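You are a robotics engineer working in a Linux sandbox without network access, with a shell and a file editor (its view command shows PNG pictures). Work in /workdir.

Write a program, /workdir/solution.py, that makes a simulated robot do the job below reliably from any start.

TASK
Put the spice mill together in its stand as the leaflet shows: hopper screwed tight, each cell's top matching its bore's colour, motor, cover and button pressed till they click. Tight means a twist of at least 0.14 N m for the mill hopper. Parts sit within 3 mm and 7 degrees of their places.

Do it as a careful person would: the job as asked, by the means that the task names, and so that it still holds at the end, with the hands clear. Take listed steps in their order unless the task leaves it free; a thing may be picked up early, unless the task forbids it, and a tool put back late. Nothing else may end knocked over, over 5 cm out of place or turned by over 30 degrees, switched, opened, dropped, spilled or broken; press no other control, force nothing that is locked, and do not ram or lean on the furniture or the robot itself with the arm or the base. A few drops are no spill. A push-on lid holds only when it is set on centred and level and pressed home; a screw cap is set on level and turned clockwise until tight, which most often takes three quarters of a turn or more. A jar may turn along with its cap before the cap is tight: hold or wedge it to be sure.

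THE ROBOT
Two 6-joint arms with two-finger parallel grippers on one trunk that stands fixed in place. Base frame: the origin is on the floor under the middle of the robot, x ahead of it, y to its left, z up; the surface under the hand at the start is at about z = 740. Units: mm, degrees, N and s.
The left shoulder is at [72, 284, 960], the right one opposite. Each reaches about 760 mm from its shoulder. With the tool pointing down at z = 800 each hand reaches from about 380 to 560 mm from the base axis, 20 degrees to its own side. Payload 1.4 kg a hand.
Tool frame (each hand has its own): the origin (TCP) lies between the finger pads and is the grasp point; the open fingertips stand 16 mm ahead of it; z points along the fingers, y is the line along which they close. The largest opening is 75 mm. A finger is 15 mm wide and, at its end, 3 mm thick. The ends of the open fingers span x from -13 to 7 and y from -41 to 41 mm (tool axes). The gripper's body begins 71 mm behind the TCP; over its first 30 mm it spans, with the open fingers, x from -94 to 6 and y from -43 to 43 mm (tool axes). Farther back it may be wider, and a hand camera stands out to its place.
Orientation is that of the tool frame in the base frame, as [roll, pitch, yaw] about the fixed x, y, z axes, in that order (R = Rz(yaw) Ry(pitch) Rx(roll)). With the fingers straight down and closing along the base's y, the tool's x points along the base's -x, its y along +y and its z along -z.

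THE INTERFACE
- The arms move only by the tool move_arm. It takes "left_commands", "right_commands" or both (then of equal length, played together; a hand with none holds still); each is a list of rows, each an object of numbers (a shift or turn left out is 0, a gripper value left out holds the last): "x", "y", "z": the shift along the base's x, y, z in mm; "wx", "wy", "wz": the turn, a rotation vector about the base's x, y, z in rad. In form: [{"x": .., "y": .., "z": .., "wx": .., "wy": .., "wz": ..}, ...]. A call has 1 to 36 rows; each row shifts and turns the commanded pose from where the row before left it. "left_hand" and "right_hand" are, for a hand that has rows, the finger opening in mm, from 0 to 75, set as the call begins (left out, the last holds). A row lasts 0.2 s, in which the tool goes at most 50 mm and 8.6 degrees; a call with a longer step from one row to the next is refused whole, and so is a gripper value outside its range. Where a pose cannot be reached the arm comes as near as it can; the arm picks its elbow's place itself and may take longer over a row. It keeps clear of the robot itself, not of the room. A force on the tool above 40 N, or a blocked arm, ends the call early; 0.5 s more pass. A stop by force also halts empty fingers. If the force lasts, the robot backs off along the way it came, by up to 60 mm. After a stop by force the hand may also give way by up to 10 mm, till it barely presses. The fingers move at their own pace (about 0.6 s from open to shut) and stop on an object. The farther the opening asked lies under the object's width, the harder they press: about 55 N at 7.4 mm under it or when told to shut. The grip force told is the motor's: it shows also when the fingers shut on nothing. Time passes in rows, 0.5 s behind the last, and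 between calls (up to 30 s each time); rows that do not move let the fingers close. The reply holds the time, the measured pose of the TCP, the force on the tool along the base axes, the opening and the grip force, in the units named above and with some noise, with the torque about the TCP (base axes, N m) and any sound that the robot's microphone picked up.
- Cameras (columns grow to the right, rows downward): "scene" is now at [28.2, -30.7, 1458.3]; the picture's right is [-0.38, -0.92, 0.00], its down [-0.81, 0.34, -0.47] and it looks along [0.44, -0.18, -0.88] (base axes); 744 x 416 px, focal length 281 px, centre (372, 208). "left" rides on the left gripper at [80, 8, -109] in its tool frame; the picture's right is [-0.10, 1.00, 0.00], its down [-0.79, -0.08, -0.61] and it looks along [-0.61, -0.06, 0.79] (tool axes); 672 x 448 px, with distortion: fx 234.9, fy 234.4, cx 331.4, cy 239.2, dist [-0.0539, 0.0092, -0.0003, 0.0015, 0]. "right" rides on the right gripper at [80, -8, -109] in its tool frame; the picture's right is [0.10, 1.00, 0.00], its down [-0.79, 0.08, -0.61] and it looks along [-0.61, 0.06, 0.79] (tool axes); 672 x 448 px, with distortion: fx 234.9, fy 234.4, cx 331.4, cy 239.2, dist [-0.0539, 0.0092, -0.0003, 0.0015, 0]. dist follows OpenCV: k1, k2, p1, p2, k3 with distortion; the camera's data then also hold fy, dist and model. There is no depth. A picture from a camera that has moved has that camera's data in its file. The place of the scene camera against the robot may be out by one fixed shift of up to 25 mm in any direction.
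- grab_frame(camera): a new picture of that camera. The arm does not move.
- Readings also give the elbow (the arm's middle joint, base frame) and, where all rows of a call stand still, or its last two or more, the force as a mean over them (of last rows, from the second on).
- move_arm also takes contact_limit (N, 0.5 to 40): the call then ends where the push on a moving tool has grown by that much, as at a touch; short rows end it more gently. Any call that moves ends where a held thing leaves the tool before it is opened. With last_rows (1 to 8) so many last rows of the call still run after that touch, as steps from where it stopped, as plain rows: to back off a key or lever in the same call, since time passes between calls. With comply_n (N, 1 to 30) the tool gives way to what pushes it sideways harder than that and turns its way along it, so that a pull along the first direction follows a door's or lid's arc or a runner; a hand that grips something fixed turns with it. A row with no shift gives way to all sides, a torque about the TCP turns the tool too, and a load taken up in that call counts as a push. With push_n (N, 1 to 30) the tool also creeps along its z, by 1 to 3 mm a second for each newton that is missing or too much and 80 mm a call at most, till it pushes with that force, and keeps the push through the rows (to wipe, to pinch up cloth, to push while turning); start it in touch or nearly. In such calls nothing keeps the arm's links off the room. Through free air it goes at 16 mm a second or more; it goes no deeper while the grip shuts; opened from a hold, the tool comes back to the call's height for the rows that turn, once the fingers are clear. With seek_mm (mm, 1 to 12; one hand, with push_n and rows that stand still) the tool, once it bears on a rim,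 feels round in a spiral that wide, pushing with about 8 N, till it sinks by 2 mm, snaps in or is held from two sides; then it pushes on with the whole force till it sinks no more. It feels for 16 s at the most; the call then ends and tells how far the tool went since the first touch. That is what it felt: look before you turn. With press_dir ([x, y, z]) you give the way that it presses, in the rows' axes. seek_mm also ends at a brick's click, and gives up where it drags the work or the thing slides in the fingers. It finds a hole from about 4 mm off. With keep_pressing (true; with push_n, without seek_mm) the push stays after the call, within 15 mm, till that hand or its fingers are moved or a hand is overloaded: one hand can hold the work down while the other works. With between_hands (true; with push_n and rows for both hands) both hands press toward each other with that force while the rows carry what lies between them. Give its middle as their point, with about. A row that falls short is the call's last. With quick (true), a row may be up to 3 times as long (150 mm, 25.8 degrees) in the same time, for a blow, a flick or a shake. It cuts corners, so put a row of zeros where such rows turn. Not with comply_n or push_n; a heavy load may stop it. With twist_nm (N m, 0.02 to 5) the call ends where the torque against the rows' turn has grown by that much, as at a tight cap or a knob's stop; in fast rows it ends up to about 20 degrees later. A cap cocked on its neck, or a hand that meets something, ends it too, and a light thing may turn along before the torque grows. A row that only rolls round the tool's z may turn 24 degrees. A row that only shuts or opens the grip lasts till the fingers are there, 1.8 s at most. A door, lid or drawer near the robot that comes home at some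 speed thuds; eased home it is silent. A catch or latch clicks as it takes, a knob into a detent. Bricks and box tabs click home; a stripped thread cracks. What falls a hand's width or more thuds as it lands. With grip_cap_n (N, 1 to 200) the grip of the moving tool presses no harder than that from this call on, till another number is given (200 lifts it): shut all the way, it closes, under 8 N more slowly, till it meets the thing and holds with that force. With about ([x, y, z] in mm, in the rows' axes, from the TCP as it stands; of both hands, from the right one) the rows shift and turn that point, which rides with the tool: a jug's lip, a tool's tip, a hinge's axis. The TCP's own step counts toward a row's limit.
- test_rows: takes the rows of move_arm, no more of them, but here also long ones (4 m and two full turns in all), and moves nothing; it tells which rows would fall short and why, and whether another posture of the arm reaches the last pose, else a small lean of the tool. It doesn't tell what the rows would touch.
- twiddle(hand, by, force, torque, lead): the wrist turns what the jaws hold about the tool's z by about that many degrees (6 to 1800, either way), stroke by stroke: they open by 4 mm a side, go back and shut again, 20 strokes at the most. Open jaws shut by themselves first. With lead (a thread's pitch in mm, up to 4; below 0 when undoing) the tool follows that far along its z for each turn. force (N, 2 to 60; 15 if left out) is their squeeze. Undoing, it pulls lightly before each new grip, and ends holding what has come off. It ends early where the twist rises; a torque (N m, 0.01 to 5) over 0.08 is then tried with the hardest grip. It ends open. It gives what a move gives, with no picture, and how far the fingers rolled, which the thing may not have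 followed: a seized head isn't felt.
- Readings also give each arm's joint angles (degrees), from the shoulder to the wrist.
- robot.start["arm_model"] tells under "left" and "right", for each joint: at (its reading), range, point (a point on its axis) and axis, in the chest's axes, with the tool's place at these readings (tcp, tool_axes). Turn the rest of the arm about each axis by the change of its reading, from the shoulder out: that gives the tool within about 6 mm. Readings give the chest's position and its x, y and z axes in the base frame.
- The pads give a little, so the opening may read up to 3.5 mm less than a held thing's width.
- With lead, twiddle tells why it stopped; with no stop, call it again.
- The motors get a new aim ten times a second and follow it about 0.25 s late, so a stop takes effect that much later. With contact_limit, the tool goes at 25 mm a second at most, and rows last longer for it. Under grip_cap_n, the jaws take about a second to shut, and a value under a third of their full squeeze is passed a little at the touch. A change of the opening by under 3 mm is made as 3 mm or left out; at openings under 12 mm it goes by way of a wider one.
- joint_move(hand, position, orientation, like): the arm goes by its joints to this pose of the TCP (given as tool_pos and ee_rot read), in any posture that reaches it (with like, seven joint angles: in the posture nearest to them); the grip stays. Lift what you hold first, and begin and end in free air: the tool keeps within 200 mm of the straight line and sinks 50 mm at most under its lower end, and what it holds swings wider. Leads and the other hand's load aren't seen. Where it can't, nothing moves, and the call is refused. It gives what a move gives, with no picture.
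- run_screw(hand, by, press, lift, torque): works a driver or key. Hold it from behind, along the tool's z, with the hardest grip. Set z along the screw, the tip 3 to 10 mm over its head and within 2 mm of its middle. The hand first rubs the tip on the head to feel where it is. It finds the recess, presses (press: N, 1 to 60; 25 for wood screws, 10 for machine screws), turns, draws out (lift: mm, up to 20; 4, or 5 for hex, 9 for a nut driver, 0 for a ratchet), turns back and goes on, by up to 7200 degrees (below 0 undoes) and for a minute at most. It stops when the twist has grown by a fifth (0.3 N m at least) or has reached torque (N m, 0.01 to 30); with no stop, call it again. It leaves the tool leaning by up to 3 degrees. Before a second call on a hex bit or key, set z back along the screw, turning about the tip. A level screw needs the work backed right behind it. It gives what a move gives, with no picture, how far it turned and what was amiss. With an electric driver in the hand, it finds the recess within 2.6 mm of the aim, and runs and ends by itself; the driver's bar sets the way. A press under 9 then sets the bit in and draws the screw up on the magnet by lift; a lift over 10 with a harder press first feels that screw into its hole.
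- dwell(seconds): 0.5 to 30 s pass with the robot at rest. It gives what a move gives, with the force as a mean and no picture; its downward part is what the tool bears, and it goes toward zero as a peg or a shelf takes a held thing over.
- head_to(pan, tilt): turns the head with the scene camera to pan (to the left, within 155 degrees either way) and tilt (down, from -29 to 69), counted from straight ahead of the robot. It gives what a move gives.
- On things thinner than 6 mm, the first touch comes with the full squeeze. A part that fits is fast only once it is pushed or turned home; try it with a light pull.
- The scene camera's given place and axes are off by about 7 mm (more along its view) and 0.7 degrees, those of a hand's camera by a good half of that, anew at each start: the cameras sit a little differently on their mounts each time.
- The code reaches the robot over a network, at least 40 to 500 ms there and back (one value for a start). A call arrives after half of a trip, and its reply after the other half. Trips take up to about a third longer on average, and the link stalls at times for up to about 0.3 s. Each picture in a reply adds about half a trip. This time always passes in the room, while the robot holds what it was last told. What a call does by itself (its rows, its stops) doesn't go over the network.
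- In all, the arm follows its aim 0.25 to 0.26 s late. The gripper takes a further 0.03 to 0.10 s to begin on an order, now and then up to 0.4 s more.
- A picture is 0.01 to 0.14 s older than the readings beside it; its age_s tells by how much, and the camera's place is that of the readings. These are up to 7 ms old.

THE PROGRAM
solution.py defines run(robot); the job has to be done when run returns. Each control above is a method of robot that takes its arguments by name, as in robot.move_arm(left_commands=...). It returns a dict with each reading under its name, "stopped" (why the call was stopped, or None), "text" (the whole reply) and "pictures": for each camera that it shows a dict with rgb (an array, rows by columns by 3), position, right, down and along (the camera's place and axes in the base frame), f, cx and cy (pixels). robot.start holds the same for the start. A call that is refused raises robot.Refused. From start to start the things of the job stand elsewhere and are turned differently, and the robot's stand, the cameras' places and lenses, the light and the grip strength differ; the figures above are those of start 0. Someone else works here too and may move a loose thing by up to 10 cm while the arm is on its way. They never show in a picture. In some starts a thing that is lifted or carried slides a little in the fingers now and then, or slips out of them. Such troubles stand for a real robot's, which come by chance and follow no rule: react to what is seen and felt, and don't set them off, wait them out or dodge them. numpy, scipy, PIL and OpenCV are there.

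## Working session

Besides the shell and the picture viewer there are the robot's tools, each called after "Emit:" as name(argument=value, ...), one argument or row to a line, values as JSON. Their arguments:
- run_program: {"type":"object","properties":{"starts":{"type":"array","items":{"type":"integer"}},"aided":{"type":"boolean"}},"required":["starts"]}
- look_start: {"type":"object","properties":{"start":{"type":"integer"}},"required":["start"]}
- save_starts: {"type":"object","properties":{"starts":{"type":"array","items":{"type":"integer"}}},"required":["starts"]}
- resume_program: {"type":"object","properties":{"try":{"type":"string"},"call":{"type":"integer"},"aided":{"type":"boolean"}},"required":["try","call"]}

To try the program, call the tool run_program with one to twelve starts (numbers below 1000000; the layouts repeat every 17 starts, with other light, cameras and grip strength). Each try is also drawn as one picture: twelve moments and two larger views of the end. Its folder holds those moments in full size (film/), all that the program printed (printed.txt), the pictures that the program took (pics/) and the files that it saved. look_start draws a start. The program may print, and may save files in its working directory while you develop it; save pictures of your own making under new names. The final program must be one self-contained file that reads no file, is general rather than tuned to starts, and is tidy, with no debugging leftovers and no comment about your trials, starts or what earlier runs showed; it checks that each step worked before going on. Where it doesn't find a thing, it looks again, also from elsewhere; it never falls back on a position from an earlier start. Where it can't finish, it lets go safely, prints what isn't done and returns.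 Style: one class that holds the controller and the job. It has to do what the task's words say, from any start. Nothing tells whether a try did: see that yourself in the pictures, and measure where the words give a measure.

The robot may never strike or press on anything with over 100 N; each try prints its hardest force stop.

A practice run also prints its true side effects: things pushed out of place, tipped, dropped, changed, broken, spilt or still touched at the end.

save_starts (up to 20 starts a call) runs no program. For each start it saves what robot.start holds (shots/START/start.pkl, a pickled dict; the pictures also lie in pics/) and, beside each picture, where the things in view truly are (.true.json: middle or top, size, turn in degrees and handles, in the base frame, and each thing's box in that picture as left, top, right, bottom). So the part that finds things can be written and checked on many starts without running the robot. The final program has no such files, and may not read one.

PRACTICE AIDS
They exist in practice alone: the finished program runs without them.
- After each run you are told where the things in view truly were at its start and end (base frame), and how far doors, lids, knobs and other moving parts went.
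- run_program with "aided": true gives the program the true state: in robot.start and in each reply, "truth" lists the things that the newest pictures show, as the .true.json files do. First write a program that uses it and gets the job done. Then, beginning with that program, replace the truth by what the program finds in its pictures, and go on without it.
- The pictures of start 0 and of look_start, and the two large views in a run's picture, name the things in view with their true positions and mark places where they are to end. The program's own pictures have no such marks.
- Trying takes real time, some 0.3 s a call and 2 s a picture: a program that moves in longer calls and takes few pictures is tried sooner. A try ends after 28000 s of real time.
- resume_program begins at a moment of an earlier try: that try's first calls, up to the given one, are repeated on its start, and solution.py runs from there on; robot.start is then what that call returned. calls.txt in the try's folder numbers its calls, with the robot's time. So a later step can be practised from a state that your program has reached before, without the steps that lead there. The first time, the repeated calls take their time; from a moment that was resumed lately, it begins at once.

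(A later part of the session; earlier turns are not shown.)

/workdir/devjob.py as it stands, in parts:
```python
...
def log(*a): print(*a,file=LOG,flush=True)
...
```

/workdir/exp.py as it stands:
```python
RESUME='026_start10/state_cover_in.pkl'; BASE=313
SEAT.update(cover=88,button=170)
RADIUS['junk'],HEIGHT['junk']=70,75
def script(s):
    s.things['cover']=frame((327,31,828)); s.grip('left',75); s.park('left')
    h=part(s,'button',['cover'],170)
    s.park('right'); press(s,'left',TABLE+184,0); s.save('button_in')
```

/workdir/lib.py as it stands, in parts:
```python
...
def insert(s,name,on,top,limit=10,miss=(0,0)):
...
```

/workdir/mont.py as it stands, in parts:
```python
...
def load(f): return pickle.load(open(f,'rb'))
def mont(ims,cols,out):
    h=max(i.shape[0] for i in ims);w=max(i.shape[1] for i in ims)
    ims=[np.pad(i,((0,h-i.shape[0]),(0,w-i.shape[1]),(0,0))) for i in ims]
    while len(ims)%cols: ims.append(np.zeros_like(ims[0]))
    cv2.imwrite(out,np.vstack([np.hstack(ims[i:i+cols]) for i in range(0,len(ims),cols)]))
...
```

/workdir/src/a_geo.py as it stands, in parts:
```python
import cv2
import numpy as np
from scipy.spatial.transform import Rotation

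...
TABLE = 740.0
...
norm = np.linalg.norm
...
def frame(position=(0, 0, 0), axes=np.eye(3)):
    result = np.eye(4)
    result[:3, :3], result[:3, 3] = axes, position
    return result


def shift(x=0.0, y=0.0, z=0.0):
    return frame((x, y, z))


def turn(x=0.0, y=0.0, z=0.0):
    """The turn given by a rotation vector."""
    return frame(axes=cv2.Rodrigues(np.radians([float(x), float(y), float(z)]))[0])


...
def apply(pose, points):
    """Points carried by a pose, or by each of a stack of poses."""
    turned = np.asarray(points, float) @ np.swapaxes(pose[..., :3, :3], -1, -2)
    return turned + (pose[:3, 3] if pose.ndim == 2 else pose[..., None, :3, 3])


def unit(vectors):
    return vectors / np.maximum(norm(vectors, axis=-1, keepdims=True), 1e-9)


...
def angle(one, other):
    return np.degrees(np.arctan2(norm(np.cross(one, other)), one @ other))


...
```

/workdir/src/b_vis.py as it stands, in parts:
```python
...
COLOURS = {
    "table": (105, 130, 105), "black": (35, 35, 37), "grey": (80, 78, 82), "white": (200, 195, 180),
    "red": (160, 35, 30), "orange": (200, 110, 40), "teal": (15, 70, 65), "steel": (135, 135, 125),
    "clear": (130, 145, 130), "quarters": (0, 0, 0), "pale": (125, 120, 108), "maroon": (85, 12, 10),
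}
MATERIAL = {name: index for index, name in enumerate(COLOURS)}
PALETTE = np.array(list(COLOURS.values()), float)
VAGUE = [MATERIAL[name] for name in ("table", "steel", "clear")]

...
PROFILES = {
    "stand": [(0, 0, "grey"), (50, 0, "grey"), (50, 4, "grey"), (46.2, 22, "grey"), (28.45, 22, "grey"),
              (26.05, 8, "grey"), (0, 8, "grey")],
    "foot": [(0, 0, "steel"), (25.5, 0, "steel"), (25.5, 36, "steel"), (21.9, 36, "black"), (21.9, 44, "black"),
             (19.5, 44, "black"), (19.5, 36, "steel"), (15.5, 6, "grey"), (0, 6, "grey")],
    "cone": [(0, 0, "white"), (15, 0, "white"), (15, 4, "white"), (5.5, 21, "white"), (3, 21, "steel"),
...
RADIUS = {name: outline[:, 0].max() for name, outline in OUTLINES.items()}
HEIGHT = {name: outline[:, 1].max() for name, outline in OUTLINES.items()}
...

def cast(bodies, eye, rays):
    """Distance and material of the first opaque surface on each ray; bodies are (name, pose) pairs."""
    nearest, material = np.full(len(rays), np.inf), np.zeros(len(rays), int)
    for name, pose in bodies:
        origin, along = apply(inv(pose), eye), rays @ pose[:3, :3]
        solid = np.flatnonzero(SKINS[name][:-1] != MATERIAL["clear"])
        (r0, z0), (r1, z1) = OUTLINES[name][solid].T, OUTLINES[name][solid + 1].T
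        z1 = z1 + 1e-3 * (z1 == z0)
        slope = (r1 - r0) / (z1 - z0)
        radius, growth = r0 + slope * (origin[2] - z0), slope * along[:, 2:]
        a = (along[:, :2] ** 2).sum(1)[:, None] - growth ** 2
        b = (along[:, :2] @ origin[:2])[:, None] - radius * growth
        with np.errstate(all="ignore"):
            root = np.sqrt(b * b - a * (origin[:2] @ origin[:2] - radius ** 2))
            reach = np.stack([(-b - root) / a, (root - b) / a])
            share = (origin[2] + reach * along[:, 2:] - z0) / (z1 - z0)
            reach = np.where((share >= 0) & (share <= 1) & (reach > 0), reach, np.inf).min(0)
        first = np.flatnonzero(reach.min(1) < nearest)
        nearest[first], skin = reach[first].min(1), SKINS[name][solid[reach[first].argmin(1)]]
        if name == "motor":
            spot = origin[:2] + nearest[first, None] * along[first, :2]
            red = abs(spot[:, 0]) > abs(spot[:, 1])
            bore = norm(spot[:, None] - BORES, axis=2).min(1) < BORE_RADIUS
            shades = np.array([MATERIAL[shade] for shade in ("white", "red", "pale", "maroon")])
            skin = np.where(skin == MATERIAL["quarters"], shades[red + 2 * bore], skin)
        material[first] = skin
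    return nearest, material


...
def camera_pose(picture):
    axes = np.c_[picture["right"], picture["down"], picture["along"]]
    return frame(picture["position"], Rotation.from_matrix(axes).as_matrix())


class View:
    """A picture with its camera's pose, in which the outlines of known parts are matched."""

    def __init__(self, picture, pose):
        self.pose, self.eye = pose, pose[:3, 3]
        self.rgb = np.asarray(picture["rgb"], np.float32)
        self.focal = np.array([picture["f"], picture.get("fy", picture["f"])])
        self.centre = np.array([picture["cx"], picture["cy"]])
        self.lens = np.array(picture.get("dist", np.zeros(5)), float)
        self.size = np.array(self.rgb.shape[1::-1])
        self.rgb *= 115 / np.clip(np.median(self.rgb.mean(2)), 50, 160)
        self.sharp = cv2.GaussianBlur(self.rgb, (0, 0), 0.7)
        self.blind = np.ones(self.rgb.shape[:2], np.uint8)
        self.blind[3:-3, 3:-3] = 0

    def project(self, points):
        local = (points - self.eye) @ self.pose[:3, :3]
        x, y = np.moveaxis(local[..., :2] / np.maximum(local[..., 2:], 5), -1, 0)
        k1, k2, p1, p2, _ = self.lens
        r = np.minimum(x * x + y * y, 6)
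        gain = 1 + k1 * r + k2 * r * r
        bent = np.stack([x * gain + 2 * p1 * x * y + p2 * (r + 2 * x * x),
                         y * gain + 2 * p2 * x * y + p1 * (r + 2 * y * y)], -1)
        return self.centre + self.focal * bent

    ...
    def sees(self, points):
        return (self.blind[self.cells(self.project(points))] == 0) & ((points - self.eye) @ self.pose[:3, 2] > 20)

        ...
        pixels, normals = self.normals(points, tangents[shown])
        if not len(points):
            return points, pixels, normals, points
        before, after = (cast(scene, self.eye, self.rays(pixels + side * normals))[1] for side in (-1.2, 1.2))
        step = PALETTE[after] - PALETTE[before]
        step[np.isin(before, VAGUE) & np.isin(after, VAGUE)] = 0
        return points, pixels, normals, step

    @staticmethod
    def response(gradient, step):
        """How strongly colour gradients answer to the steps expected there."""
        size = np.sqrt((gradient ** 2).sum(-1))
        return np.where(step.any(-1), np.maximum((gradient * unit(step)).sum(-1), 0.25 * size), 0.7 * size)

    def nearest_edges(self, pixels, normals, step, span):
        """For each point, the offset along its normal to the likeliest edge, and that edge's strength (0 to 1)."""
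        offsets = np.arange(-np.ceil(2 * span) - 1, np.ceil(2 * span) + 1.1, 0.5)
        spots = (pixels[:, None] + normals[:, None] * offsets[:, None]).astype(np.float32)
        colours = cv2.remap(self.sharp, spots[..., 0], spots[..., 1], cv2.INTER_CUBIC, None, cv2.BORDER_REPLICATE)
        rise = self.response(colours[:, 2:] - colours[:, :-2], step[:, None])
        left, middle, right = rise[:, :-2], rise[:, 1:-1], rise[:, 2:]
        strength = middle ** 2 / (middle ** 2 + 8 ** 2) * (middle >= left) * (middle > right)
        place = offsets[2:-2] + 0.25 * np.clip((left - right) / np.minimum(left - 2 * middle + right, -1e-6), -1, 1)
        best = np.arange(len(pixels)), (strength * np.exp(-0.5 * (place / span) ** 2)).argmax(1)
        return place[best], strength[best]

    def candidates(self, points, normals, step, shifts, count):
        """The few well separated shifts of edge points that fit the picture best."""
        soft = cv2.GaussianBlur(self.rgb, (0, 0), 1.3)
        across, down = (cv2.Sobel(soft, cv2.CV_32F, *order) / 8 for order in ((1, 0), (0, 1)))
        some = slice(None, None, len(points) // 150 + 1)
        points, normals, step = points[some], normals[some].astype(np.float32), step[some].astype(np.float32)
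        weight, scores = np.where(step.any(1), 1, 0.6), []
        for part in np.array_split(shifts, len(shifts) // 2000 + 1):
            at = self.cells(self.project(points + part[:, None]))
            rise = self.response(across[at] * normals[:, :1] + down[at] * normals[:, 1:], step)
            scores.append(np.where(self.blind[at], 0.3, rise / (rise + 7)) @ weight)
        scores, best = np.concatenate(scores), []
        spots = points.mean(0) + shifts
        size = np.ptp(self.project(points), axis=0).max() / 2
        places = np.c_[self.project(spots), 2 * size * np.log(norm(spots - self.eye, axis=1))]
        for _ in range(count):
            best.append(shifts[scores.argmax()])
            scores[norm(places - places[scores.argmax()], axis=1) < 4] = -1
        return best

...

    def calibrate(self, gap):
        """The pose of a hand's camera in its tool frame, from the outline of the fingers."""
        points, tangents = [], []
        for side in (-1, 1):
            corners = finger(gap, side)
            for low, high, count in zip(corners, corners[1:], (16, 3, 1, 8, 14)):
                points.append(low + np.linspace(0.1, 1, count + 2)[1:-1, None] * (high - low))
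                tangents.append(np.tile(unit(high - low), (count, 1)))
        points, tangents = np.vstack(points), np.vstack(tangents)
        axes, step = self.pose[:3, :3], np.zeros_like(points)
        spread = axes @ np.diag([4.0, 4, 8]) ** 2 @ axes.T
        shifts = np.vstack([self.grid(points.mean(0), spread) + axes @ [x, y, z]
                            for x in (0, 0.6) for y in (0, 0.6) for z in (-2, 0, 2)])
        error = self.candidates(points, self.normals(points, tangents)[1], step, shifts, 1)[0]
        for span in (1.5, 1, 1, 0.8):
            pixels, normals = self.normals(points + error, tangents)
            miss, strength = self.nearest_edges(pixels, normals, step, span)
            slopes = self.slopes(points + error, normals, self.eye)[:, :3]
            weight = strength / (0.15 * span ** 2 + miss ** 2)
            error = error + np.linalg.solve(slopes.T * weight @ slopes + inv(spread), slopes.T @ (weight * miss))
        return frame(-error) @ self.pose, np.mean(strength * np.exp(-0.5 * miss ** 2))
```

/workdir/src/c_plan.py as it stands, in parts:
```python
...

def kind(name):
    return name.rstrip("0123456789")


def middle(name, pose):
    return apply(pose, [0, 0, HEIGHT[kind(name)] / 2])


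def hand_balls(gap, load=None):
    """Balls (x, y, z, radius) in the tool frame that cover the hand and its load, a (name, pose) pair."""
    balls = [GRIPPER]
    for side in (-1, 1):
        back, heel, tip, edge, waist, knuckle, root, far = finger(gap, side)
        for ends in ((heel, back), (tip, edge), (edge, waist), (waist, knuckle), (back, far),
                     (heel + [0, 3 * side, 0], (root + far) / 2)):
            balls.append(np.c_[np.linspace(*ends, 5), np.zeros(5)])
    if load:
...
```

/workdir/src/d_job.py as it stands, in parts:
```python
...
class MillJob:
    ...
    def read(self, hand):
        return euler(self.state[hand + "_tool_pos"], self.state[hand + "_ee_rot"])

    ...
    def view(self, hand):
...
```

```bash
cd /workdir && mkdir -p old && cp -r src devjob.py lib.py exp.py dev.py old/ && python - <<'E'
import re,textwrap
s=open('src/b_vis.py').read()
head,cls=s.split('class View:')
body=cls[cls.index('    def __init__'):]
body=textwrap.dedent(body).replace('@staticmethod\n','')
names=['project','rays','cells','sees','hide','normals','edges','nearest_edges','candidates','grid','slopes','refine','fit','calibrate']
new={'rays':'rays_through','cells':'indices','normals':'edge_normals','edges':'visible_edges','slopes':'edge_slopes','grid':'shift_grid','candidates':'likely_shifts'}
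body=body.replace('self.response(','response(')
for n in names:
    body=body.replace(f'def {n}(self,',f'def {new.get(n,n)}(view,').replace(f'self.{n}(',f'{new.get(n,n)}(view, ')
body=body.replace('self.','view.').replace('\n\ndef ','\n\n\ndef ')
init=body[:body.index('def project')]
body=body.replace(init,'''def make_view(picture, pose):
    """A picture with its camera's pose, ready for matching."""
    rgb = np.asarray(picture["rgb"], np.float32)
    rgb = rgb * np.float32(115 / np.clip(np.median(rgb.mean(2)), 50, 160))
    blind = np.pad(np.zeros(np.subtract(rgb.shape[:2], 6), np.uint8), 3, constant_values=1)
    return SimpleNamespace(
        pose=pose, eye=pose[:3, 3], rgb=rgb, sharp=cv2.GaussianBlur(rgb, (0, 0), 0.7), blind=blind,
        focal=np.array([picture["f"], picture.get("fy", picture["f"])]), size=np.array(rgb.shape[1::-1]),
        centre=np.array([picture["cx"], picture["cy"]]), lens=np.array(picture.get("dist", np.zeros(5)), float))


''')
head=head.replace('def cast(bodies, eye, rays):\n    """Distance and material of the first opaque surface on each ray; bodies are (name, pose) pairs."""','def cast(bodies, eye, rays, through="clear"):\n    """Distance and material of the first surface on each ray; bodies are (name, pose) pairs."""').replace('!= MATERIAL["clear"])','!= MATERIAL.get(through))')
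open('src/b_vis.py','w').write(head+body)
s=open('src/a_geo.py').read()
s=s.replace('import cv2\nimport numpy as np\n','from types import SimpleNamespace\n\nimport cv2\nimport numpy as np\nfrom scipy import ndimage\n')
open('src/a_geo.py','w').write(s)
E
git init -q . 2>/dev/null; printf 'runs\nshots\ntmp\npics\nstart0\nold\n__pycache__\n' > .gitignore; git add -A; git -c user.name=a -c user.email=a@b commit -qm base
cat > src/c_find.py <<'E'


# ---------------------------------------------------------------- finding things anywhere on the table

TONES = np.array([[0.33, 0.33, 0.33], [-1.75, 3.5, -1.75], [0.75, 0, -0.75]], np.float32)  # light, green, warm
TILE = 150
REST = 8                                        # height of a cell's underside on its wooden rest


def tones(rgb):
    return np.log(np.asarray(rgb, np.float32) + 15) @ TONES.T


def contrast(view):
    """How each pixel differs in tone from the bare table around it, and which pixels show bare table."""
    tone = tones(view.sharp)
    bare = (tone[..., 1] > 0.4) & (view.blind == 0)
    usual = np.median(tone[bare], 0) if bare.any() else tones(COLOURS["table"])
    table, allowed = usual, np.array([0.7, 0.22, 0.2])
    for _ in range(3):
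        weight = ((abs(tone - table) < allowed).all(2) & (view.blind == 0)).astype(np.float32)[..., None]
        blurred = cv2.GaussianBlur(np.dstack([tone * weight, weight]), (0, 0), 12)
        table, allowed = (blurred[..., :3] + 1e-4 * usual) / (blurred[..., 3:] + 1e-4), np.array([0.3, 0.16, 0.12])
    difference = np.clip(tone - table, -1.2, 1.2).astype(np.float32)
    return difference, (abs(difference) < allowed).all(2)


def attitudes(part, upset=False):
    """The ways a part may rest at the table's origin: as it is laid out, or also knocked over."""
    standing = [shift(z=TABLE) @ turn(z=yaw) for yaw in range(0, 180, 20 if part == "motor" else 180)]
    lying = [shift(z=TABLE + RADIUS[part]) @ turn(z=yaw) @ turn(y=90) @ shift(z=-HEIGHT[part] / 2)
             for yaw in range(0, 360, 15)]
    inverted = [shift(z=TABLE + HEIGHT[part]) @ turn(x=180)]
    if part == "cell":
        lying += [shift(z=REST) @ pose for pose in lying]
    if upset:
        return standing + lying + inverted
    return lying if part in ("cell", "cover") else standing


def on_rest(name, pose):
    return kind(name) == "cell" and abs(pose[2, 2]) < 0.7 and 4 < middle(name, pose)[2] - TABLE - RADIUS["cell"] < 25


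def render(view, bodies, margin):
    """The top left pixel of a patch round bodies, and the material seen at each half pixel of it."""
    corners = project(view, np.vstack([apply(pose, rims(name)) for name, pose in bodies]))
    low, high = np.floor(corners.min(0)) - margin, np.ceil(corners.max(0)) + margin
    pixels = np.stack(np.meshgrid(*(np.arange(a - 0.25, b + 0.5, 0.5) for a, b in zip(low, high))), -1)
    return low.astype(int), cast(bodies, view.eye, rays_through(view, pixels), None)[1].reshape(pixels.shape[:2])


def likeness(view, difference, bodies, reach):
    """How well bodies, shifted level by up to about reach, explain the tones: (0 to 1, shift) for the best few."""
    (name, pose), anchor = bodies[0], middle(*bodies[0])
    pixel = project(view, anchor)
    span = int(abs(project(view, anchor + reach * np.eye(3)[:2]) - pixel).sum(0).max()) + 1
    corner, material = render(view, bodies, 3)
    shades = np.clip(tones(PALETTE) - tones(COLOURS["table"]), -1.2, 1.2)
    shades[0] = shades[MATERIAL["wood"]] if on_rest(name, pose) else 0
    pattern = cv2.GaussianBlur(shades[material], (0, 0), 2)[::2, ::2].copy()
    mask = ndimage.binary_dilation(material > 0, iterations=5)[::2, ::2].astype(np.float32)
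    left, top = corner - span
    window = cv2.warpAffine(difference, np.float32([[1, 0, -left], [0, 1, -top]]), np.add(mask.shape[::-1], 2 * span))
    common = cv2.matchTemplate(window, pattern * mask[..., None], cv2.TM_CCORR)
    shown = cv2.matchTemplate((window ** 2).sum(2), mask, cv2.TM_CCORR)
    score = 2 * common / (shown + ((pattern ** 2).sum(2) * mask).sum() + 1e-6)
    peaks = np.argwhere((score == cv2.dilate(score, np.ones((5, 5)))) & (score > 0.3))
    if not len(peaks):
        return []
    rays = rays_through(view, pixel + peaks[:, ::-1] - span)
    shifts = view.eye + rays * (anchor[2] - view.eye[2]) / rays[:, 2:] - anchor
    return sorted(zip(score[tuple(peaks.T)], shifts), key=lambda peak: -peak[0])[:5]


def search(view, difference, group, poses):
    """Where on the table a group of parts seems to be, in one of the given poses: (likeness, pose), best first."""
    hits = []
    for x in range(200, 700, TILE):
        for y in range(-700, 500, TILE):
            spot = np.array([x + 25, y, TABLE])
            if sees(view, spot) and norm(spot - view.eye) > 150:
                for pose in shift(*spot[:2]) @ np.array(poses):
                    bodies = [(name, pose @ place) for name, place in group]
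                    hits += [(score, frame(way) @ pose) for score, way in likeness(view, difference, bodies, TILE / 2)]
    best, name = [], group[0][0]
    for score, pose in sorted(hits, key=lambda hit: -hit[0]):
        if len(best) < 10 and all(norm(middle(name, pose) - middle(name, other)) > 22 for _, other in best):
            best.append((score, pose))
    return best
E
python - <<'E'
s=open('/workdir/src/b_vis.py').read()
s=s.replace('"maroon": (85, 12, 10),\n','"maroon": (85, 12, 10),\n    "wood": (140, 100, 60), "dull": (75, 82, 68),\n')
s=s.replace('("table", "steel", "clear")','("table", "steel", "dull", "clear")')
s=s.replace('''"foot": [(0, 0, "steel"), (25.5, 0, "steel"), (25.5, 36, "steel"),''','''"foot": [(0, 0, "steel"), (25.5, 0, "dull"), (25.5, 36, "steel"),''')
s=s.replace('''def cast(''','''def kind(name):
    return name.rstrip("0123456789")


def middle(name, pose):
    return apply(pose, [0, 0, HEIGHT[kind(name)] / 2])


def rims(name):
    """Points round the cylinder that holds a part, in its frame."""
    radius, height = RADIUS[kind(name)], HEIGHT[kind(name)]
    return np.array([(radius * np.cos(a), radius * np.sin(a), z) for a in np.arange(12) * np.pi / 6
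                     for z in (0, height / 2, height)])


def cast(''',1)
open('/workdir/src/b_vis.py','w').write(s)
E
mv src/d_job.py src/e_job.py; mv src/c_plan.py src/d_plan.py
cat > dev.py <<'E'
import pickle,glob,sys,time,json,os
for _f in sorted(glob.glob('/workdir/src/*.py')): exec(compile(open(_f).read(),_f,'exec'))
from mont import mont,load
np.set_printoptions(precision=2,suppress=True,linewidth=200)
NAMES={'mill stand':'stand','mill foot':'foot','grinding cone':'cone','mill hopper':'hopper','motor unit':'motor','battery cell':'cell','mill cover':'cover','mill button':'button'}
def true_pose(t):
    n=NAMES[t['name']]; c=np.array(t['centre'])
    if 45<t['tilt']<135:
        a=t['yaw']+(90 if n=='cell' else 180); return frame(c)@turn(z=a)@turn(y=90)@shift(z=-HEIGHT[n]/2)
    return frame(c)@turn(z=t['yaw']+(45 if n=='motor' else 0))@turn(y=180*(t['tilt']>90))@shift(z=-HEIGHT[n]/2)
def rundir(run): return sorted(glob.glob(f'/workdir/runs/{run}*'))[-1]
def pview(run,k):
    d=load(rundir(run)+'/p%03d.pkl'%k); v=make_view(d['pic'],d['pose']); v.blind=np.unpackbits(d['blind']).reshape(v.blind.shape); return v,d
def zoom(v,bodies,point,k=8,size=(600,600),others=(),dots=True,gamma=.8):
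    c=project(v,np.array(point,float)); w,h=size
    M=np.array([[k,0,w/2-k*c[0]],[0,k,h/2-k*c[1]]]); a=cv2.warpAffine(np.clip(255*(np.maximum(v.rgb[:,:,::-1],0)/255.)**gamma,0,255).astype(np.uint8),M,size,flags=cv2.INTER_CUBIC)
    if dots and bodies:
        P,U,N,S=visible_edges(v,bodies,others)
        for u,s in zip(U,S): cv2.circle(a,tuple(((M@np.r_[u,1])*16).astype(int).tolist()),18,(0,255,255) if s.any() else (255,255,0),-1,cv2.LINE_AA,4)
    return a[::-1,::-1].copy() if v.lens.any() else a
E
cat > tmp/sv.py <<'E'
import sys; sys.path.insert(0,'/workdir')
from dev import *
L=load('tmp/layouts.pkl')
S=[(s,load(f'runs/008_start{s}/scene.pkl')[0]) for s in (10,8,1,15)]+[(s,load(f'shots/{s}/start.pkl')['pictures']['scene']) for s in (0,17)]
ims=[]
for s,p in S:
    v=make_view(p,camera_pose(p)); t0=time.time(); D,bare=contrast(v); ims+=[np.clip(128+200*D[:,:,::-1],0,255).astype(np.uint8)[60:340,150:650],np.dstack([bare*255]*3).astype(np.uint8)[60:340,150:650]]
    out=[]
    for n in PROFILES:
        H=search(v,D,[(n,np.eye(4))],attitudes(n)); T=[true_pose(t) for t in L[s%17] if NAMES.get(t['name'])==n]; o=[]
        for sc,P in H[:len(T)+1]:
            t=min(T,key=lambda t:norm(middle(n,t)-middle(n,P))); d=middle(n,P)-middle(n,t)
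            o.append(f"{sc:.2f}({d[0]:.0f},{d[1]:.0f}"+(f",{angle(P[:3,2],t[:3,2]):.0f}°" if n in('cell','cover') else '')+')')
        out.append(n+' '+' '.join(o))
    print(s,'%.1fs'%(time.time()-t0),'; '.join(out))
mont(ims,4,'tmp/a.png')
E
python tmp/sv.py
```

```text
10 9.9s stand 0.88(11,3) 0.81(-328,211); foot 0.84(17,7) 0.79(-132,-109); cone 0.66(-200,-690) 0.61(-49,-385); hopper 0.57(11,-7) 0.48(180,-674); motor 0.91(17,-0) 0.79(199,-707); cell 0.88(10,-3,5°) 0.88(10,-6,10°) 0.87(9,-6,10°) 0.87(8,-3,10°) 0.83(291,-482,115°); cover 0.85(201,565,89°) 0.85(199,609,89°); button 0.91(4,-1) 0.84(112,-373)
8 12.0s stand 0.94(18,-2) 0.87(-205,45); foot 0.84(20,-0) 0.80(-179,-21); cone 0.91(25,1) 0.65(-123,-826); hopper 0.72(20,-0) 0.58(269,-1159); motor 0.94(25,-4) 0.80(260,-652); cell 0.91(21,-5,3°) 0.90(20,-4,3°) 0.90(19,-6,3°) 0.90(19,-5,3°) 0.85(316,-396,147°); cover 0.88(5,466,45°) 0.88(-21,461,60°); button 0.92(17,-4) 0.86(-115,-514)
1 11.0s stand 0.87(-30,-7) 0.77(4,251); foot 0.79(-181,98) 0.79(-180,127); cone 0.86(-34,-8) 0.66(-43,-902); hopper 0.50(357,-673) 0.49(67,-541); motor 0.89(-27,-10) 0.80(214,-572); cell 0.89(-27,-13,6°) 0.88(-26,-9,6°) 0.88(-29,-11,6°) 0.87(269,-466,156°) 0.86(374,-559,156°); cover 0.84(99,177,67°) 0.83(117,245,67°); button 0.91(-31,-9) 0.85(-263,-223)
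15 10.0s stand 0.91(17,17) 0.82(-449,144); foot 0.80(11,17) 0.77(212,-74); cone 0.80(14,10) 0.67(84,-562); hopper 0.63(11,17) 0.56(6,-947); motor 0.92(15,12) 0.80(321,-463); cell 0.89(13,13,1°) 0.89(14,13,1°) 0.88(14,14,1°) 0.86(15,15,1°) 0.85(261,-556,136°); cover 0.87(118,575,6°) 0.87(158,577,6°); button 0.87(13,11) 0.86(-53,413)
0 9.0s stand 0.85(19,5) 0.81(198,80); foot 0.85(17,6) 0.77(-508,-81); cone 0.80(10,1) 0.67(329,-119); hopper 0.51(9,4) 0.46(69,-233); motor 0.92(14,8) 0.70(-278,-51); cell 0.87(6,7,14°) 0.87(6,6,14°) 0.86(5,7,14°) 0.85(4,7,14°) 0.81(302,57,134°); cover 0.88(-123,966,131°) 0.86(363,626,49°); button 0.84(10,-0) 0.83(-230,557)
17 12.2s stand 0.90(5,-18) 0.90(26,589); foot 0.82(9,-17) 0.81(-508,165); cone 0.88(2,-23) 0.64(-213,450); hopper 0.54(-2,-21) 0.42(173,-139); motor 0.93(6,-19) 0.74(-235,349); cell 0.89(9,14,14°) 0.89(11,12,1°) 0.88(3,-23,14°) 0.88(9,12,1°) 0.83(323,37,179°); cover 0.88(105,903,49°) 0.86(-141,-17,49°); button 0.88(63,563) 0.88(5,-25)bash: git: command not found
bash: git: command not found
```

View /workdir/tmp/a.png

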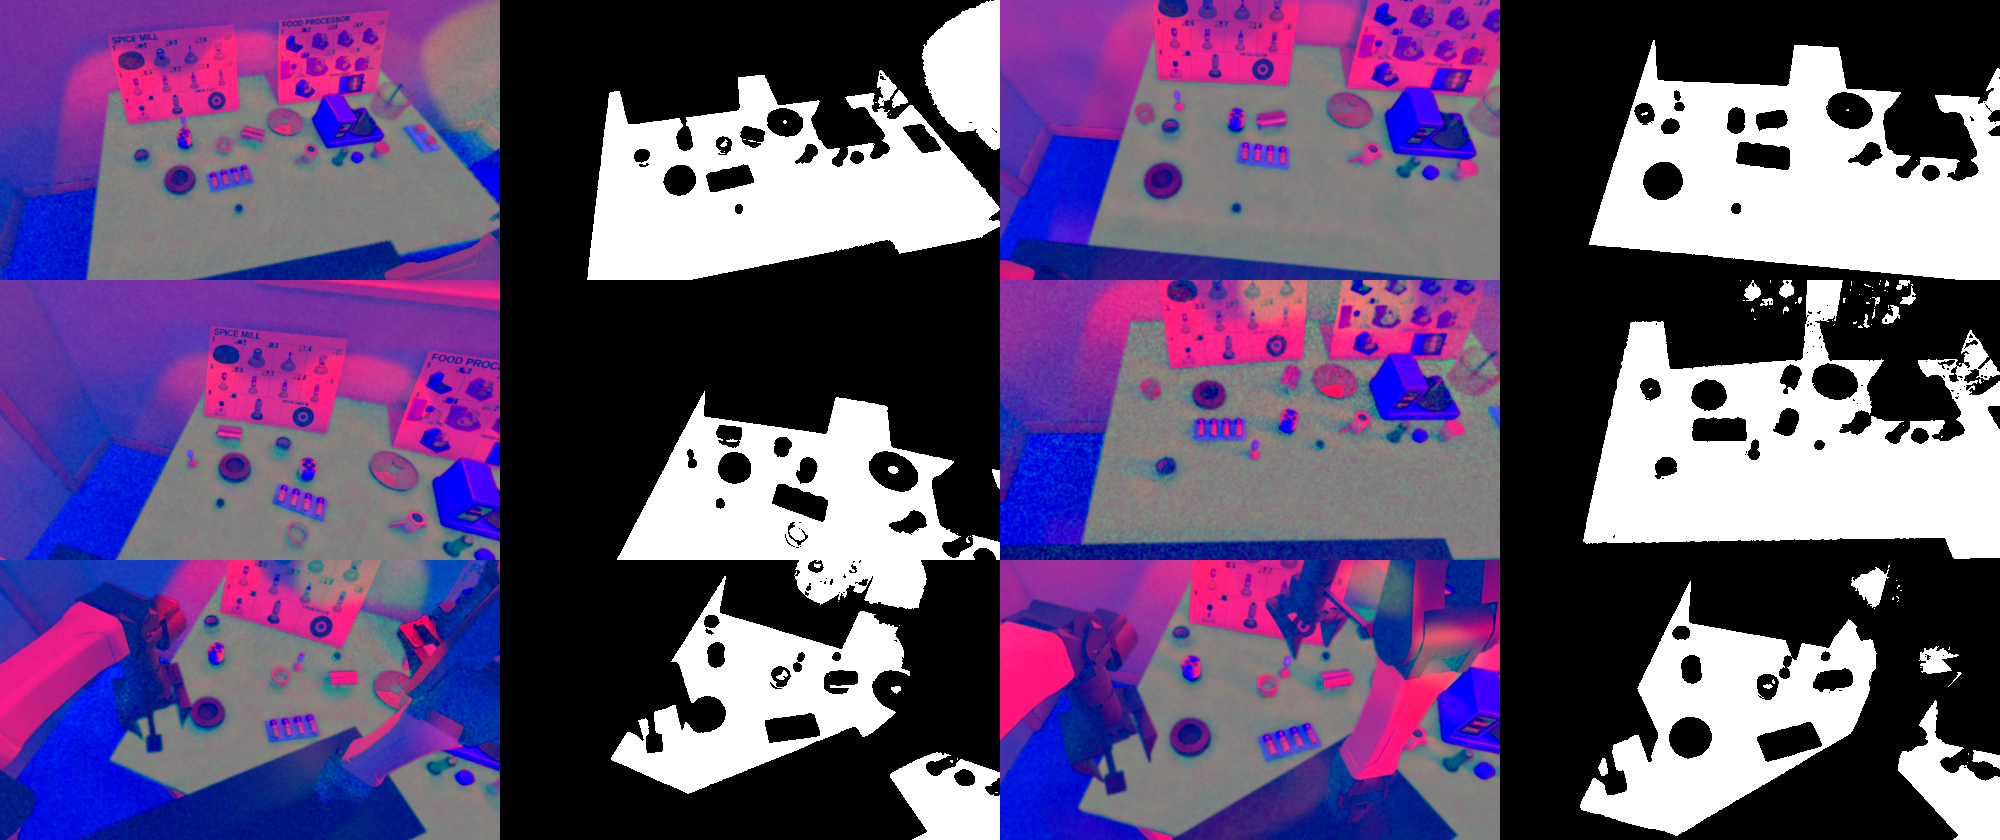

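```bash
cd /workdir && rm -f .gitignore && python - <<'E'
s=open('src/c_find.py').read()
old=s[s.index('    common = cv2'):s.index('    peaks = ')]
s=s.replace(old,'''    score = similarity(window, pattern, mask)
''')
s=s.replace('''def likeness(''','''def similarity(window, pattern, mask):
    """How alike a masked pattern and each place of a window are, in structure and in mean tone (1 at best)."""
    area, mean = mask.sum(), np.average(pattern.reshape(-1, 3), 0, mask.ravel())
    pattern = (pattern - mean) * mask[..., None]
    means = np.dstack([cv2.matchTemplate(layer, mask, cv2.TM_CCORR) for layer in cv2.split(window)]) / area
    variance = cv2.matchTemplate((window ** 2).sum(2), mask, cv2.TM_CCORR) / area - (means ** 2).sum(2)
    common = cv2.matchTemplate(window, pattern, cv2.TM_CCORR) / area
    return 2 * common / (variance + (pattern ** 2).sum() / area + ((means - mean) ** 2).sum(2) + 1e-4)


def likeness(''')
s=s.replace('''    table, allowed = usual, np.array([0.7, 0.22, 0.2])
    for _ in range(3):
        weight = ((abs(tone - table) < allowed).all(2) & (view.blind == 0)).astype(np.float32)[..., None]
''','''    possible = (abs(tone - usual) < [1, 0.28, 0.25]).all(2) & (view.blind == 0)
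    table, allowed = usual, np.array([0.7, 0.2, 0.15])
    for _ in range(3):
        weight = ndimage.binary_opening((abs(tone - table) < allowed).all(2) & possible, iterations=3)
        weight = weight.astype(np.float32)[..., None]
''')
s=s.replace("return difference, (abs(difference) < allowed).all(2)","return difference, (abs(difference) < allowed).all(2) & possible")
s=s.replace("(score > 0.3)","(score > 0.2)")
open('src/c_find.py','w').write(s)
E
python tmp/sv.py
```

```text
10 11.7s stand 0.49(11,3) 0.29(345,-766); foot 0.66(17,7) 0.45(-132,-109); cone 0.45(-200,-690) 0.37(-44,-356); hopper 0.43(17,-5) 0.34(-112,-530); motor 0.83(17,-0) 0.57(-163,-568); cell 0.59(10,-6,10°) 0.59(10,-3,5°) 0.58(39,-14,115°) 0.58(16,-9,25°) 0.57(249,61,130°); cover 0.53(48,231,76°) 0.52(16,-19,179°); button 0.80(4,-1) 0.58(110,-372)
8 14.4s stand 0.67(18,-2) 0.23(235,-179); foot 0.68(20,-0) 0.46(-179,-29); cone 0.86(25,1) 0.43(-122,-829); hopper 0.61(20,-0) 0.38(269,-1159); motor 0.88(25,-4) 0.49(-97,-522); cell 0.70(21,-5,3°) 0.67(20,-4,3°) 0.65(19,-6,3°) 0.64(19,-5,3°) 0.62(324,-598,48°); cover 0.59(-59,444,75°) 0.53(29,3,165°); button 0.81(17,-4) 0.51(166,-442)
1 12.9s stand 0.51(-30,-7) 0.27(260,-608); foot 0.59(-27,-6) 0.46(-184,97); cone 0.79(-34,-8) 0.45(-41,-900); hopper 0.35(66,-539) 0.30(-29,-12); motor 0.78(-27,-10) 0.52(218,-376); cell 0.65(-27,-13,6°) 0.62(-26,-9,6°) 0.62(-29,-11,6°) 0.61(284,-605,81°) 0.60(4,-510,24°); cover 0.53(-5,-852,158°) 0.51(111,-924,157°); button 0.80(-31,-9) 0.45(26,-593)
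15 14.6s stand 0.59(17,17) 0.25(216,-709); foot 0.56(11,17) 0.41(212,-71); cone 0.67(14,10) 0.46(84,-562); hopper 0.49(11,17) 0.39(2,-948); motor 0.84(15,12) 0.50(-30,-338); cell 0.68(-54,-29,1°) 0.66(13,13,1°) 0.64(14,13,1°) 0.63(73,-122,104°) 0.63(14,14,1°); cover 0.56(-8,-473,144°) 0.54(14,257,141°); button 0.73(13,11) 0.58(37,-192)
0 11.8s stand 0.40(7,9) 0.22(195,-95); foot 0.70(17,6) 0.38(-329,136); cone 0.68(10,1) 0.41(-91,-139); hopper 0.39(9,4) 0.31(146,-443); motor 0.86(14,8) 0.43(15,30); cell 0.64(10,-3,29°) 0.64(29,-13,119°) 0.64(354,50,121°) 0.63(230,-95,149°) 0.61(33,-6,134°); cover 0.60(-142,940,4°) 0.60(-26,-293,161°); button 0.69(10,-0) 0.48(330,-88)
17 14.0s stand 0.53(5,-17) 0.20(121,87); foot 0.66(9,-17) 0.50(-329,130); cone 0.80(2,-23) 0.46(18,44); hopper 0.40(-2,-21) 0.27(160,-95); motor 0.87(6,-19) 0.41(8,4); cell 0.71(12,12,14°) 0.67(348,20,136°) 0.67(11,12,1°) 0.66(9,12,1°) 0.66(3,-23,14°); cover 0.62(-182,78,161°) 0.57(408,-177,71°); button 0.74(5,-25) 0.48(7,-176)
```

```bash
cd /workdir && cat > tmp/sdata.py <<'E'
import sys; sys.path.insert(0,'/workdir')
from dev import *
L=load('tmp/layouts.pkl')
S=[(s,load(f'runs/008_start{s}/scene.pkl')[0]) for s in (10,8,1,15)]+[(s,load(f'shots/{s}/start.pkl')['pictures']['scene']) for s in range(34)]
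out=[]
for i,(s,p) in enumerate(S):
    if i<4: T=load(f'runs/008_start{s}/scene.pkl')[1]
    else: T=json.load(open(f'shots/{s}/pics/000_scene.true.json'))['things']
    T=[(NAMES[t['name']],true_pose(t)) for t in T if t['name'] in NAMES]
    v=make_view(p,camera_pose(p)); D,bare=contrast(v); pairs=[]
    for n,P in T:
        if n in('motor','button','cone','foot','stand'):
            h=likeness(v,D,[(n,P)],40)
            if h and h[0][0]>(.45 if n=='stand' else .55): pairs.append((middle(n,P),unit(middle(n,P)+h[0][1]-v.eye)))
    if len(pairs)<2: print(s,'few'); continue
    A=sum(np.eye(3)-np.outer(r,r) for _,r in pairs)+np.eye(3)*.002; b=sum((np.eye(3)-np.outer(r,r))@(q-v.eye) for q,r in pairs); d=np.linalg.solve(A,b)
    res=max(norm(np.cross(r,q-v.eye-d)) for q,r in pairs); print(s,len(pairs),d,'res %.1f'%res,end=' | ')
    if res<5: out.append((s,p,frame(d)@camera_pose(p),T))
pickle.dump(out,open('tmp/sdata.pkl','wb'))
E
python tmp/sdata.py; cat > tmp/sreg.py <<'E'
import sys; sys.path.insert(0,'/workdir')
from dev import *
acc={}; ims=[]
for s,p,C,T in load('tmp/sdata.pkl'):
    v=make_view(p,C); D,bare=contrast(v)
    for n,P in T:
        h=likeness(v,D,[(n,P)],3)
        if not h: continue
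        P=frame(h[0][1])@P; c,M=render(v,[(n,P)],3); oh=np.eye(len(PALETTE),dtype=np.float32)[M]; oh=cv2.GaussianBlur(oh,(0,0),2)[::2,::2]
        W=D[c[1]:c[1]+oh.shape[0],c[0]:c[0]+oh.shape[1]]; mask=ndimage.binary_dilation(M>0,iterations=5)[::2,::2]
        if n in ('cell',) or abs(W[~mask]).mean()<.06: acc.setdefault(n,[]).append((oh[mask],W[mask],h[0][0]))
sh=np.clip(tones(PALETTE)-tones(COLOURS['table']),-1.2,1.2)
for n,a in acc.items():
    X=np.vstack([x[0] for x in a]); Y=np.vstack([x[1] for x in a]); k=X.sum(0)>20
    co=np.linalg.lstsq(X[:,k],Y,rcond=None)[0]; print('\n'+n,len(a),np.percentile([x[2] for x in a],[0,25,50,100]))
    for m,c,o in zip(np.array(list(COLOURS))[k],co,sh[k]): print('   ',m,c,'now',o,'rgb',np.round(np.exp(np.linalg.solve(TONES,c+tones(COLOURS['table'])))-15))
E
python tmp/sreg.py
```

```text
10 4 [  5.56  -0.73 -28.05] res 3.7 | 8 5 [-12.43   3.56 -12.79] res 1.6 | 1 5 [31.49  9.12 -2.74] res 2.8 | 15 5 [ -5.35 -15.13 -14.15] res 4.2 | 0 4 [  3.14 -14.45 -20.83] res 0.9 | 1 3 [31.88  8.83 -5.41] res 2.9 | 2 5 [ -4.9   -4.19 -11.98] res 2.5 | 3 5 [ -7.89   9.26 -11.2 ] res 1.6 | 4 5 [ 1.48  9.09 -8.33] res 2.2 | 5 3 [14.05 -2.95 -7.94] res 1.3 | 6 3 [  0.35  -4.86 -29.22] res 2.3 | 7 few
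8 3 [-14.24   3.99  -9.56] res 1.1 | 9 2 [ 14.81  -6.03 -29.24] res 0.7 | 10 3 [  6.74  -1.18 -28.85] res 2.9 | 11 5 [-12.72   2.14  -9.2 ] res 1.0 | 12 3 [15.68 -9.87 -8.12] res 1.4 | 13 3 [-3.79 16.91  9.87] res 1.5 | 14 4 [  2.53 -31.6  -26.25] res 2.5 | 15 5 [ -6.56 -14.84 -12.15] res 1.9 | 16 2 [ -1.61  -7.01 -18.84] res 1.9 | 17 5 [  1.86  15.5  -11.  ] res 2.2 | 18 5 [-5.96  0.27  0.13] res 2.1 | 19 4 [ -2.31 -21.    -6.29] res 2.1 | 20 5 [  1.95 -27.01  10.29] res 2.0 | 21 4 [-12.83  -9.81  -8.55] res 2.0 | 22 2 [-11.52  10.52  -4.86] res 0.0 | 23 2 [ 0.77 -8.64 -8.34] res 0.5 | 24 few
25 4 [  3.47 -21.68 -21.8 ] res 1.3 | 26 2 [-1.27 14.4   1.22] res 0.0 | 27 2 [14.99  7.8  -1.45] res 1.1 | 28 2 [ 8.54  4.47 -4.31] res 0.6 | 29 4 [  2.06   3.2  -21.56] res 1.8 | 30 2 [  3.27 -15.2   -3.83] res 1.0 | 31 2 [-10.81  27.37  -7.31] res 2.4 | 32 2 [ 19.4  -22.51  -7.1 ] res 1.7 | 33 3 [  7.34   6.83 -13.28] res 1.8 | 
stand 26 [0.39 0.51 0.55 0.68]
    table [-0.08  0.03  0.  ] now [0. 0. 0.] rgb [ 96. 120.  95.]
    grey [-0.33 -0.5  -0.02] now [-0.29 -0.77 -0.02] rgb [74. 79. 77.]

foot 26 [0.32 0.53 0.59 0.7 ]
    table [-0.02 -0.02 -0.  ] now [0. 0. 0.] rgb [103. 127. 104.]
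    black [-0.81 -0.26  0.04] now [-0.92 -0.73 -0.03] rgb [41. 46. 38.]
    grey [-0.98 -0.48  0.09] now [-0.29 -0.77 -0.02] rgb [34. 34. 29.]
    steel [-0.19 -0.47  0.09] now [ 0.14 -0.54  0.05] rgb [95. 95. 83.]
    dull [-0.34  0.    0.05] now [-0.35 -0.26  0.06] rgb [73. 88. 67.]

cell 142 [0.39 0.53 0.57 0.7 ]
    table [-0.26 -0.31  0.35] now [0. 0. 0.] rgb [105.  90.  60.]
    white [ 0.42 -0.44  0.04] now [ 0.47 -0.57  0.07] rgb [183. 190. 171.]
    red [-0.03 -1.15  0.39] now [-0.55 -1.2   1.02] rgb [153.  98.  85.]
    steel [-0.93 -0.29  0.52] now [ 0.14 -0.54  0.05] rgb [53. 39. 19.]

hopper 26 [0.33 0.38 0.47 0.6 ]
    table [-0.02 -0.04 -0.  ] now [0. 0. 0.] rgb [103. 126. 103.]
    teal [-0.64  0.08 -0.01] now [-0.77  1.2  -0.74] rgb [47. 62. 48.]
    clear [ 0.1  -0.29  0.  ] now [ 0.16 -0.32 -0.  ] rgb [122. 137. 121.]

motor 25 [0.72 0.79 0.83 0.9 ]
    table [ 0.   -0.08 -0.01] now [0. 0. 0.] rgb [106. 129. 107.]
    black [-1.13 -0.28  0.1 ] now [-0.92 -0.73 -0.03] rgb [27. 29. 22.]
    white [ 0.6  -0.36 -0.  ] now [ 0.47 -0.57  0.07] rgb [213. 234. 214.]
    red [-0.37 -1.33  0.74] now [-0.55 -1.2   1.02] rgb [138.  62.  42.]
    pale [-0.15 -0.48  0.03] now [ 0.04 -0.56  0.1 ] rgb [95. 99. 91.]
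    maroon [-0.82 -1.21  0.61] now [-1.13 -1.2   1.04] rgb [73. 35. 24.]

cover 23 [0.28 0.36 0.47 0.69]
    table [-0.19  0.04  0.  ] now [0. 0. 0.] rgb [ 84. 105.  83.]
    black [-0.44 -0.37  0.12] now [-0.92 -0.73 -0.03] rgb [71. 71. 59.]
    steel [ 0.14 -0.37  0.09] now [ 0.14 -0.54  0.05] rgb [136. 140. 120.]

button 30 [0.67 0.71 0.74 0.79]
    table [ 0.03  0.01 -0.  ] now [0. 0. 0.] rgb [108. 134. 108.]
    black [-0.9  -0.3   0.02] now [-0.92 -0.73 -0.03] rgb [35. 40. 34.]

cone 20 [0.42 0.65 0.77 0.87]
    table [-0.05 -0.05  0.02] now [0. 0. 0.] rgb [100. 121.  98.]
    white [ 0.27 -0.39  0.06] now [ 0.47 -0.57  0.07] rgb [156. 162. 142.]
    orange [-0.07 -0.47  0.79] now [-0.11 -0.17  1.02] rgb [184. 109.  55.]
    steel [-0.23 -0.32  0.13] now [ 0.14 -0.54  0.05] rgb [92. 93. 75.]
```

```bash
cd /workdir && cat > tmp/sopt.py <<'E'
import sys; sys.path.insert(0,'/workdir')
from dev import *
data=load('tmp/sdata.pkl')
PAL=dict(COLOURS); PAL.update(black=(34,38,32),grey=(74,78,77),white=(195,203,183),red=(145,52,40),orange=(190,108,50),teal=(40,65,55),steel=(135,135,118),clear=(122,137,121),pale=(100,102,94),maroon=(73,30,22),wood=(120,90,55),dull=(73,86,67))
P=dict(sat=.3,wf=1.,blur=2.,ring=5,wl=1.,lam=1.)
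def feats(D,P):
    D=D*np.float32([P['wl'],1,1]); q=(D**2).sum(-1,keepdims=True); return np.concatenate([D/np.sqrt(q+.5**2),P['wf']*q/(q+P['sat']**2)],-1).astype(np.float32)
def sim(window,pattern,mask,lam):
    area=mask.sum(); mean=np.average(pattern.reshape(-1,4),0,mask.ravel()); pattern=((pattern-mean)*mask[...,None]).astype(np.float32)
    means=np.dstack([cv2.matchTemplate(l,mask,cv2.TM_CCORR) for l in cv2.split(window)])/area
    var=cv2.matchTemplate((window**2).sum(2),mask,cv2.TM_CCORR)/area-(means**2).sum(2)
    return 2*cv2.matchTemplate(window,pattern,cv2.TM_CCORR)/area/(var+(pattern**2).sum()/area+lam*((means-mean)**2).sum(2)+1e-4)
prep=[]
for s,p,C,T in data[:14]:
    v=make_view(p,C); D,bare=contrast(v); yy,xx=np.mgrid[:416,:744]; R=rays_through(v,np.stack([xx,yy],-1)); G=(v.eye+R*(760-v.eye[2])/R[:,2:]).reshape(416,744,3)
    ok=(G[...,0]>200)&(G[...,0]<720)&(G[...,1]>-680)&(G[...,1]<420); ys,xs=np.nonzero(ok); box=(slice(max(ys.min()-25,0),ys.max()+25),slice(max(xs.min()-25,0),xs.max()+25))
    items=[]
    for n in PROFILES:
        tr=[Q for m,Q in T if m==n]
        if not tr: continue
        tem=[]
        alts=[tr[0]]+([frame(middle(n,tr[0]))@turn(z=a)@frame(-middle(n,tr[0]))@tr[0] for a in (45,90,135,180,270)] if n in('cell','cover') else [])
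        for Q in alts:
            c,M=render(v,[(n,Q)],5); tem.append((M,np.rint(project(v,middle(n,Q))-c).astype(int)))
        c,M=render(v,[(n,tr[0])],5)
        items.append((n,tem,[project(v,middle(n,Q))-[box[1].start,box[0].start] for Q in tr]))
    prep.append((s,D[box].copy(),ok[box],items))
def evaluate(P,show=False,PAL=PAL):
    pal=np.array(list(PAL.values()),np.float32); res={}
    for s,D,ok,items in prep:
        F=feats(D,P)
        for n,tem,pts in items:
            pl=pal.copy()
            if n=='cell': pl[0]=pl[MATERIAL['wood']]
            false=0
            for i,(M,a) in enumerate(tem):
                pat=feats(tones(cv2.GaussianBlur(pl[M],(0,0),P['blur'])[::2,::2])-tones(pal[0]),P); mask=ndimage.binary_dilation(M>0,iterations=P['ring'])[::2,::2].astype(np.float32)
                S=sim(F,pat,mask,P['lam']); full=np.zeros(ok.shape); full[a[1]:a[1]+S.shape[0],a[0]:a[0]+S.shape[1]]=S; full*=ok
                if i==0: true=[full[int(q[1])-3:int(q[1])+4,int(q[0])-3:int(q[0])+4].max() for q in pts]
                for q in pts: cv2.circle(full,(int(q[0]),int(q[1])),8,0,-1)
                false=max(false,full.max())
            res.setdefault(n,[]).append((min(true),false))
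    out=[]
    for n,r in res.items():
        r=np.array(r); m=np.sort(r[:,0]-r[:,1]); out.append(f"{n} {np.median(r[:,0]):.2f}/{np.median(m):.2f}/{m[2]:.2f}")
    print({k:v for k,v in P.items() if v!=P0[k]},' '.join(out),flush=True)
P0=dict(P)
if __name__=='__main__':
  evaluate(P)
  for k,vs in dict(sat=(.2,.45),wf=(.5,1.7),blur=(1.4,2.6),ring=(7,9),wl=(.6,),lam=(3,)).items():
    for x in vs: evaluate({**P,k:x})
E
time python tmp/sopt.py
```

```text
{} stand 0.80/0.42/0.27 foot 0.76/0.22/-0.17 cone 0.73/0.35/-0.20 hopper 0.57/0.21/-0.22 motor 0.87/0.37/0.35 cell 0.63/0.21/0.05 cover 0.53/-0.09/-0.16 button 0.92/0.37/0.32
{'sat': 0.2} stand 0.79/0.40/0.26 foot 0.75/0.24/-0.12 cone 0.74/0.35/-0.20 hopper 0.60/0.21/-0.22 motor 0.85/0.36/0.33 cell 0.64/0.21/0.06 cover 0.53/-0.09/-0.17 button 0.91/0.37/0.32
{'sat': 0.45} stand 0.79/0.42/0.26 foot 0.74/0.22/-0.18 cone 0.71/0.35/-0.20 hopper 0.55/0.22/-0.22 motor 0.88/0.40/0.38 cell 0.63/0.21/0.04 cover 0.51/-0.09/-0.19 button 0.92/0.38/0.31
{'wf': 0.5} stand 0.73/0.39/0.23 foot 0.71/0.21/-0.15 cone 0.67/0.25/-0.22 hopper 0.57/0.24/-0.19 motor 0.87/0.39/0.33 cell 0.67/0.22/0.09 cover 0.47/-0.11/-0.21 button 0.89/0.35/0.29
{'wf': 1.7} stand 0.87/0.45/0.31 foot 0.81/0.24/-0.18 cone 0.79/0.39/-0.19 hopper 0.57/0.18/-0.25 motor 0.87/0.33/0.30 cell 0.58/0.19/0.01 cover 0.60/-0.04/-0.12 button 0.94/0.37/0.34
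{'blur': 1.4} stand 0.80/0.42/0.27 foot 0.76/0.24/-0.16 cone 0.73/0.37/-0.20 hopper 0.58/0.23/-0.20 motor 0.86/0.37/0.35 cell 0.65/0.24/0.06 cover 0.53/-0.08/-0.16 button 0.92/0.38/0.34
{'blur': 2.6} stand 0.80/0.42/0.27 foot 0.75/0.20/-0.18 cone 0.71/0.33/-0.19 hopper 0.54/0.18/-0.23 motor 0.87/0.37/0.33 cell 0.61/0.17/0.02 cover 0.53/-0.10/-0.17 button 0.91/0.35/0.31
{'ring': 7} stand 0.84/0.41/0.26 foot 0.78/0.22/-0.20 cone 0.77/0.39/-0.21 hopper 0.62/0.21/-0.23 motor 0.88/0.34/0.33 cell 0.55/0.21/0.04 cover 0.56/-0.09/-0.16 button 0.93/0.38/0.30
{'ring': 9} stand 0.87/0.39/0.24 foot 0.80/0.21/-0.22 cone 0.80/0.43/-0.21 hopper 0.64/0.21/-0.25 motor 0.88/0.34/0.29 cell 0.48/0.18/-0.00 cover 0.58/-0.09/-0.16 button 0.93/0.38/0.30
{'wl': 0.6} stand 0.87/0.48/0.37 foot 0.82/0.16/-0.31 cone 0.83/0.46/-0.17 hopper 0.65/0.27/-0.24 motor 0.89/0.36/0.31 cell 0.62/0.28/0.12 cover 0.61/0.01/-0.09 button 0.91/0.37/0.31
{'lam': 3} stand 0.78/0.43/0.27 foot 0.66/0.20/-0.24 cone 0.61/0.30/-0.22 hopper 0.49/0.21/-0.21 motor 0.85/0.42/0.36 cell 0.57/0.25/0.07 cover 0.48/-0.10/-0.22 button 0.91/0.42/0.34
real	1m29.464s
user	1m30.903s
sys	0m0.138s
```

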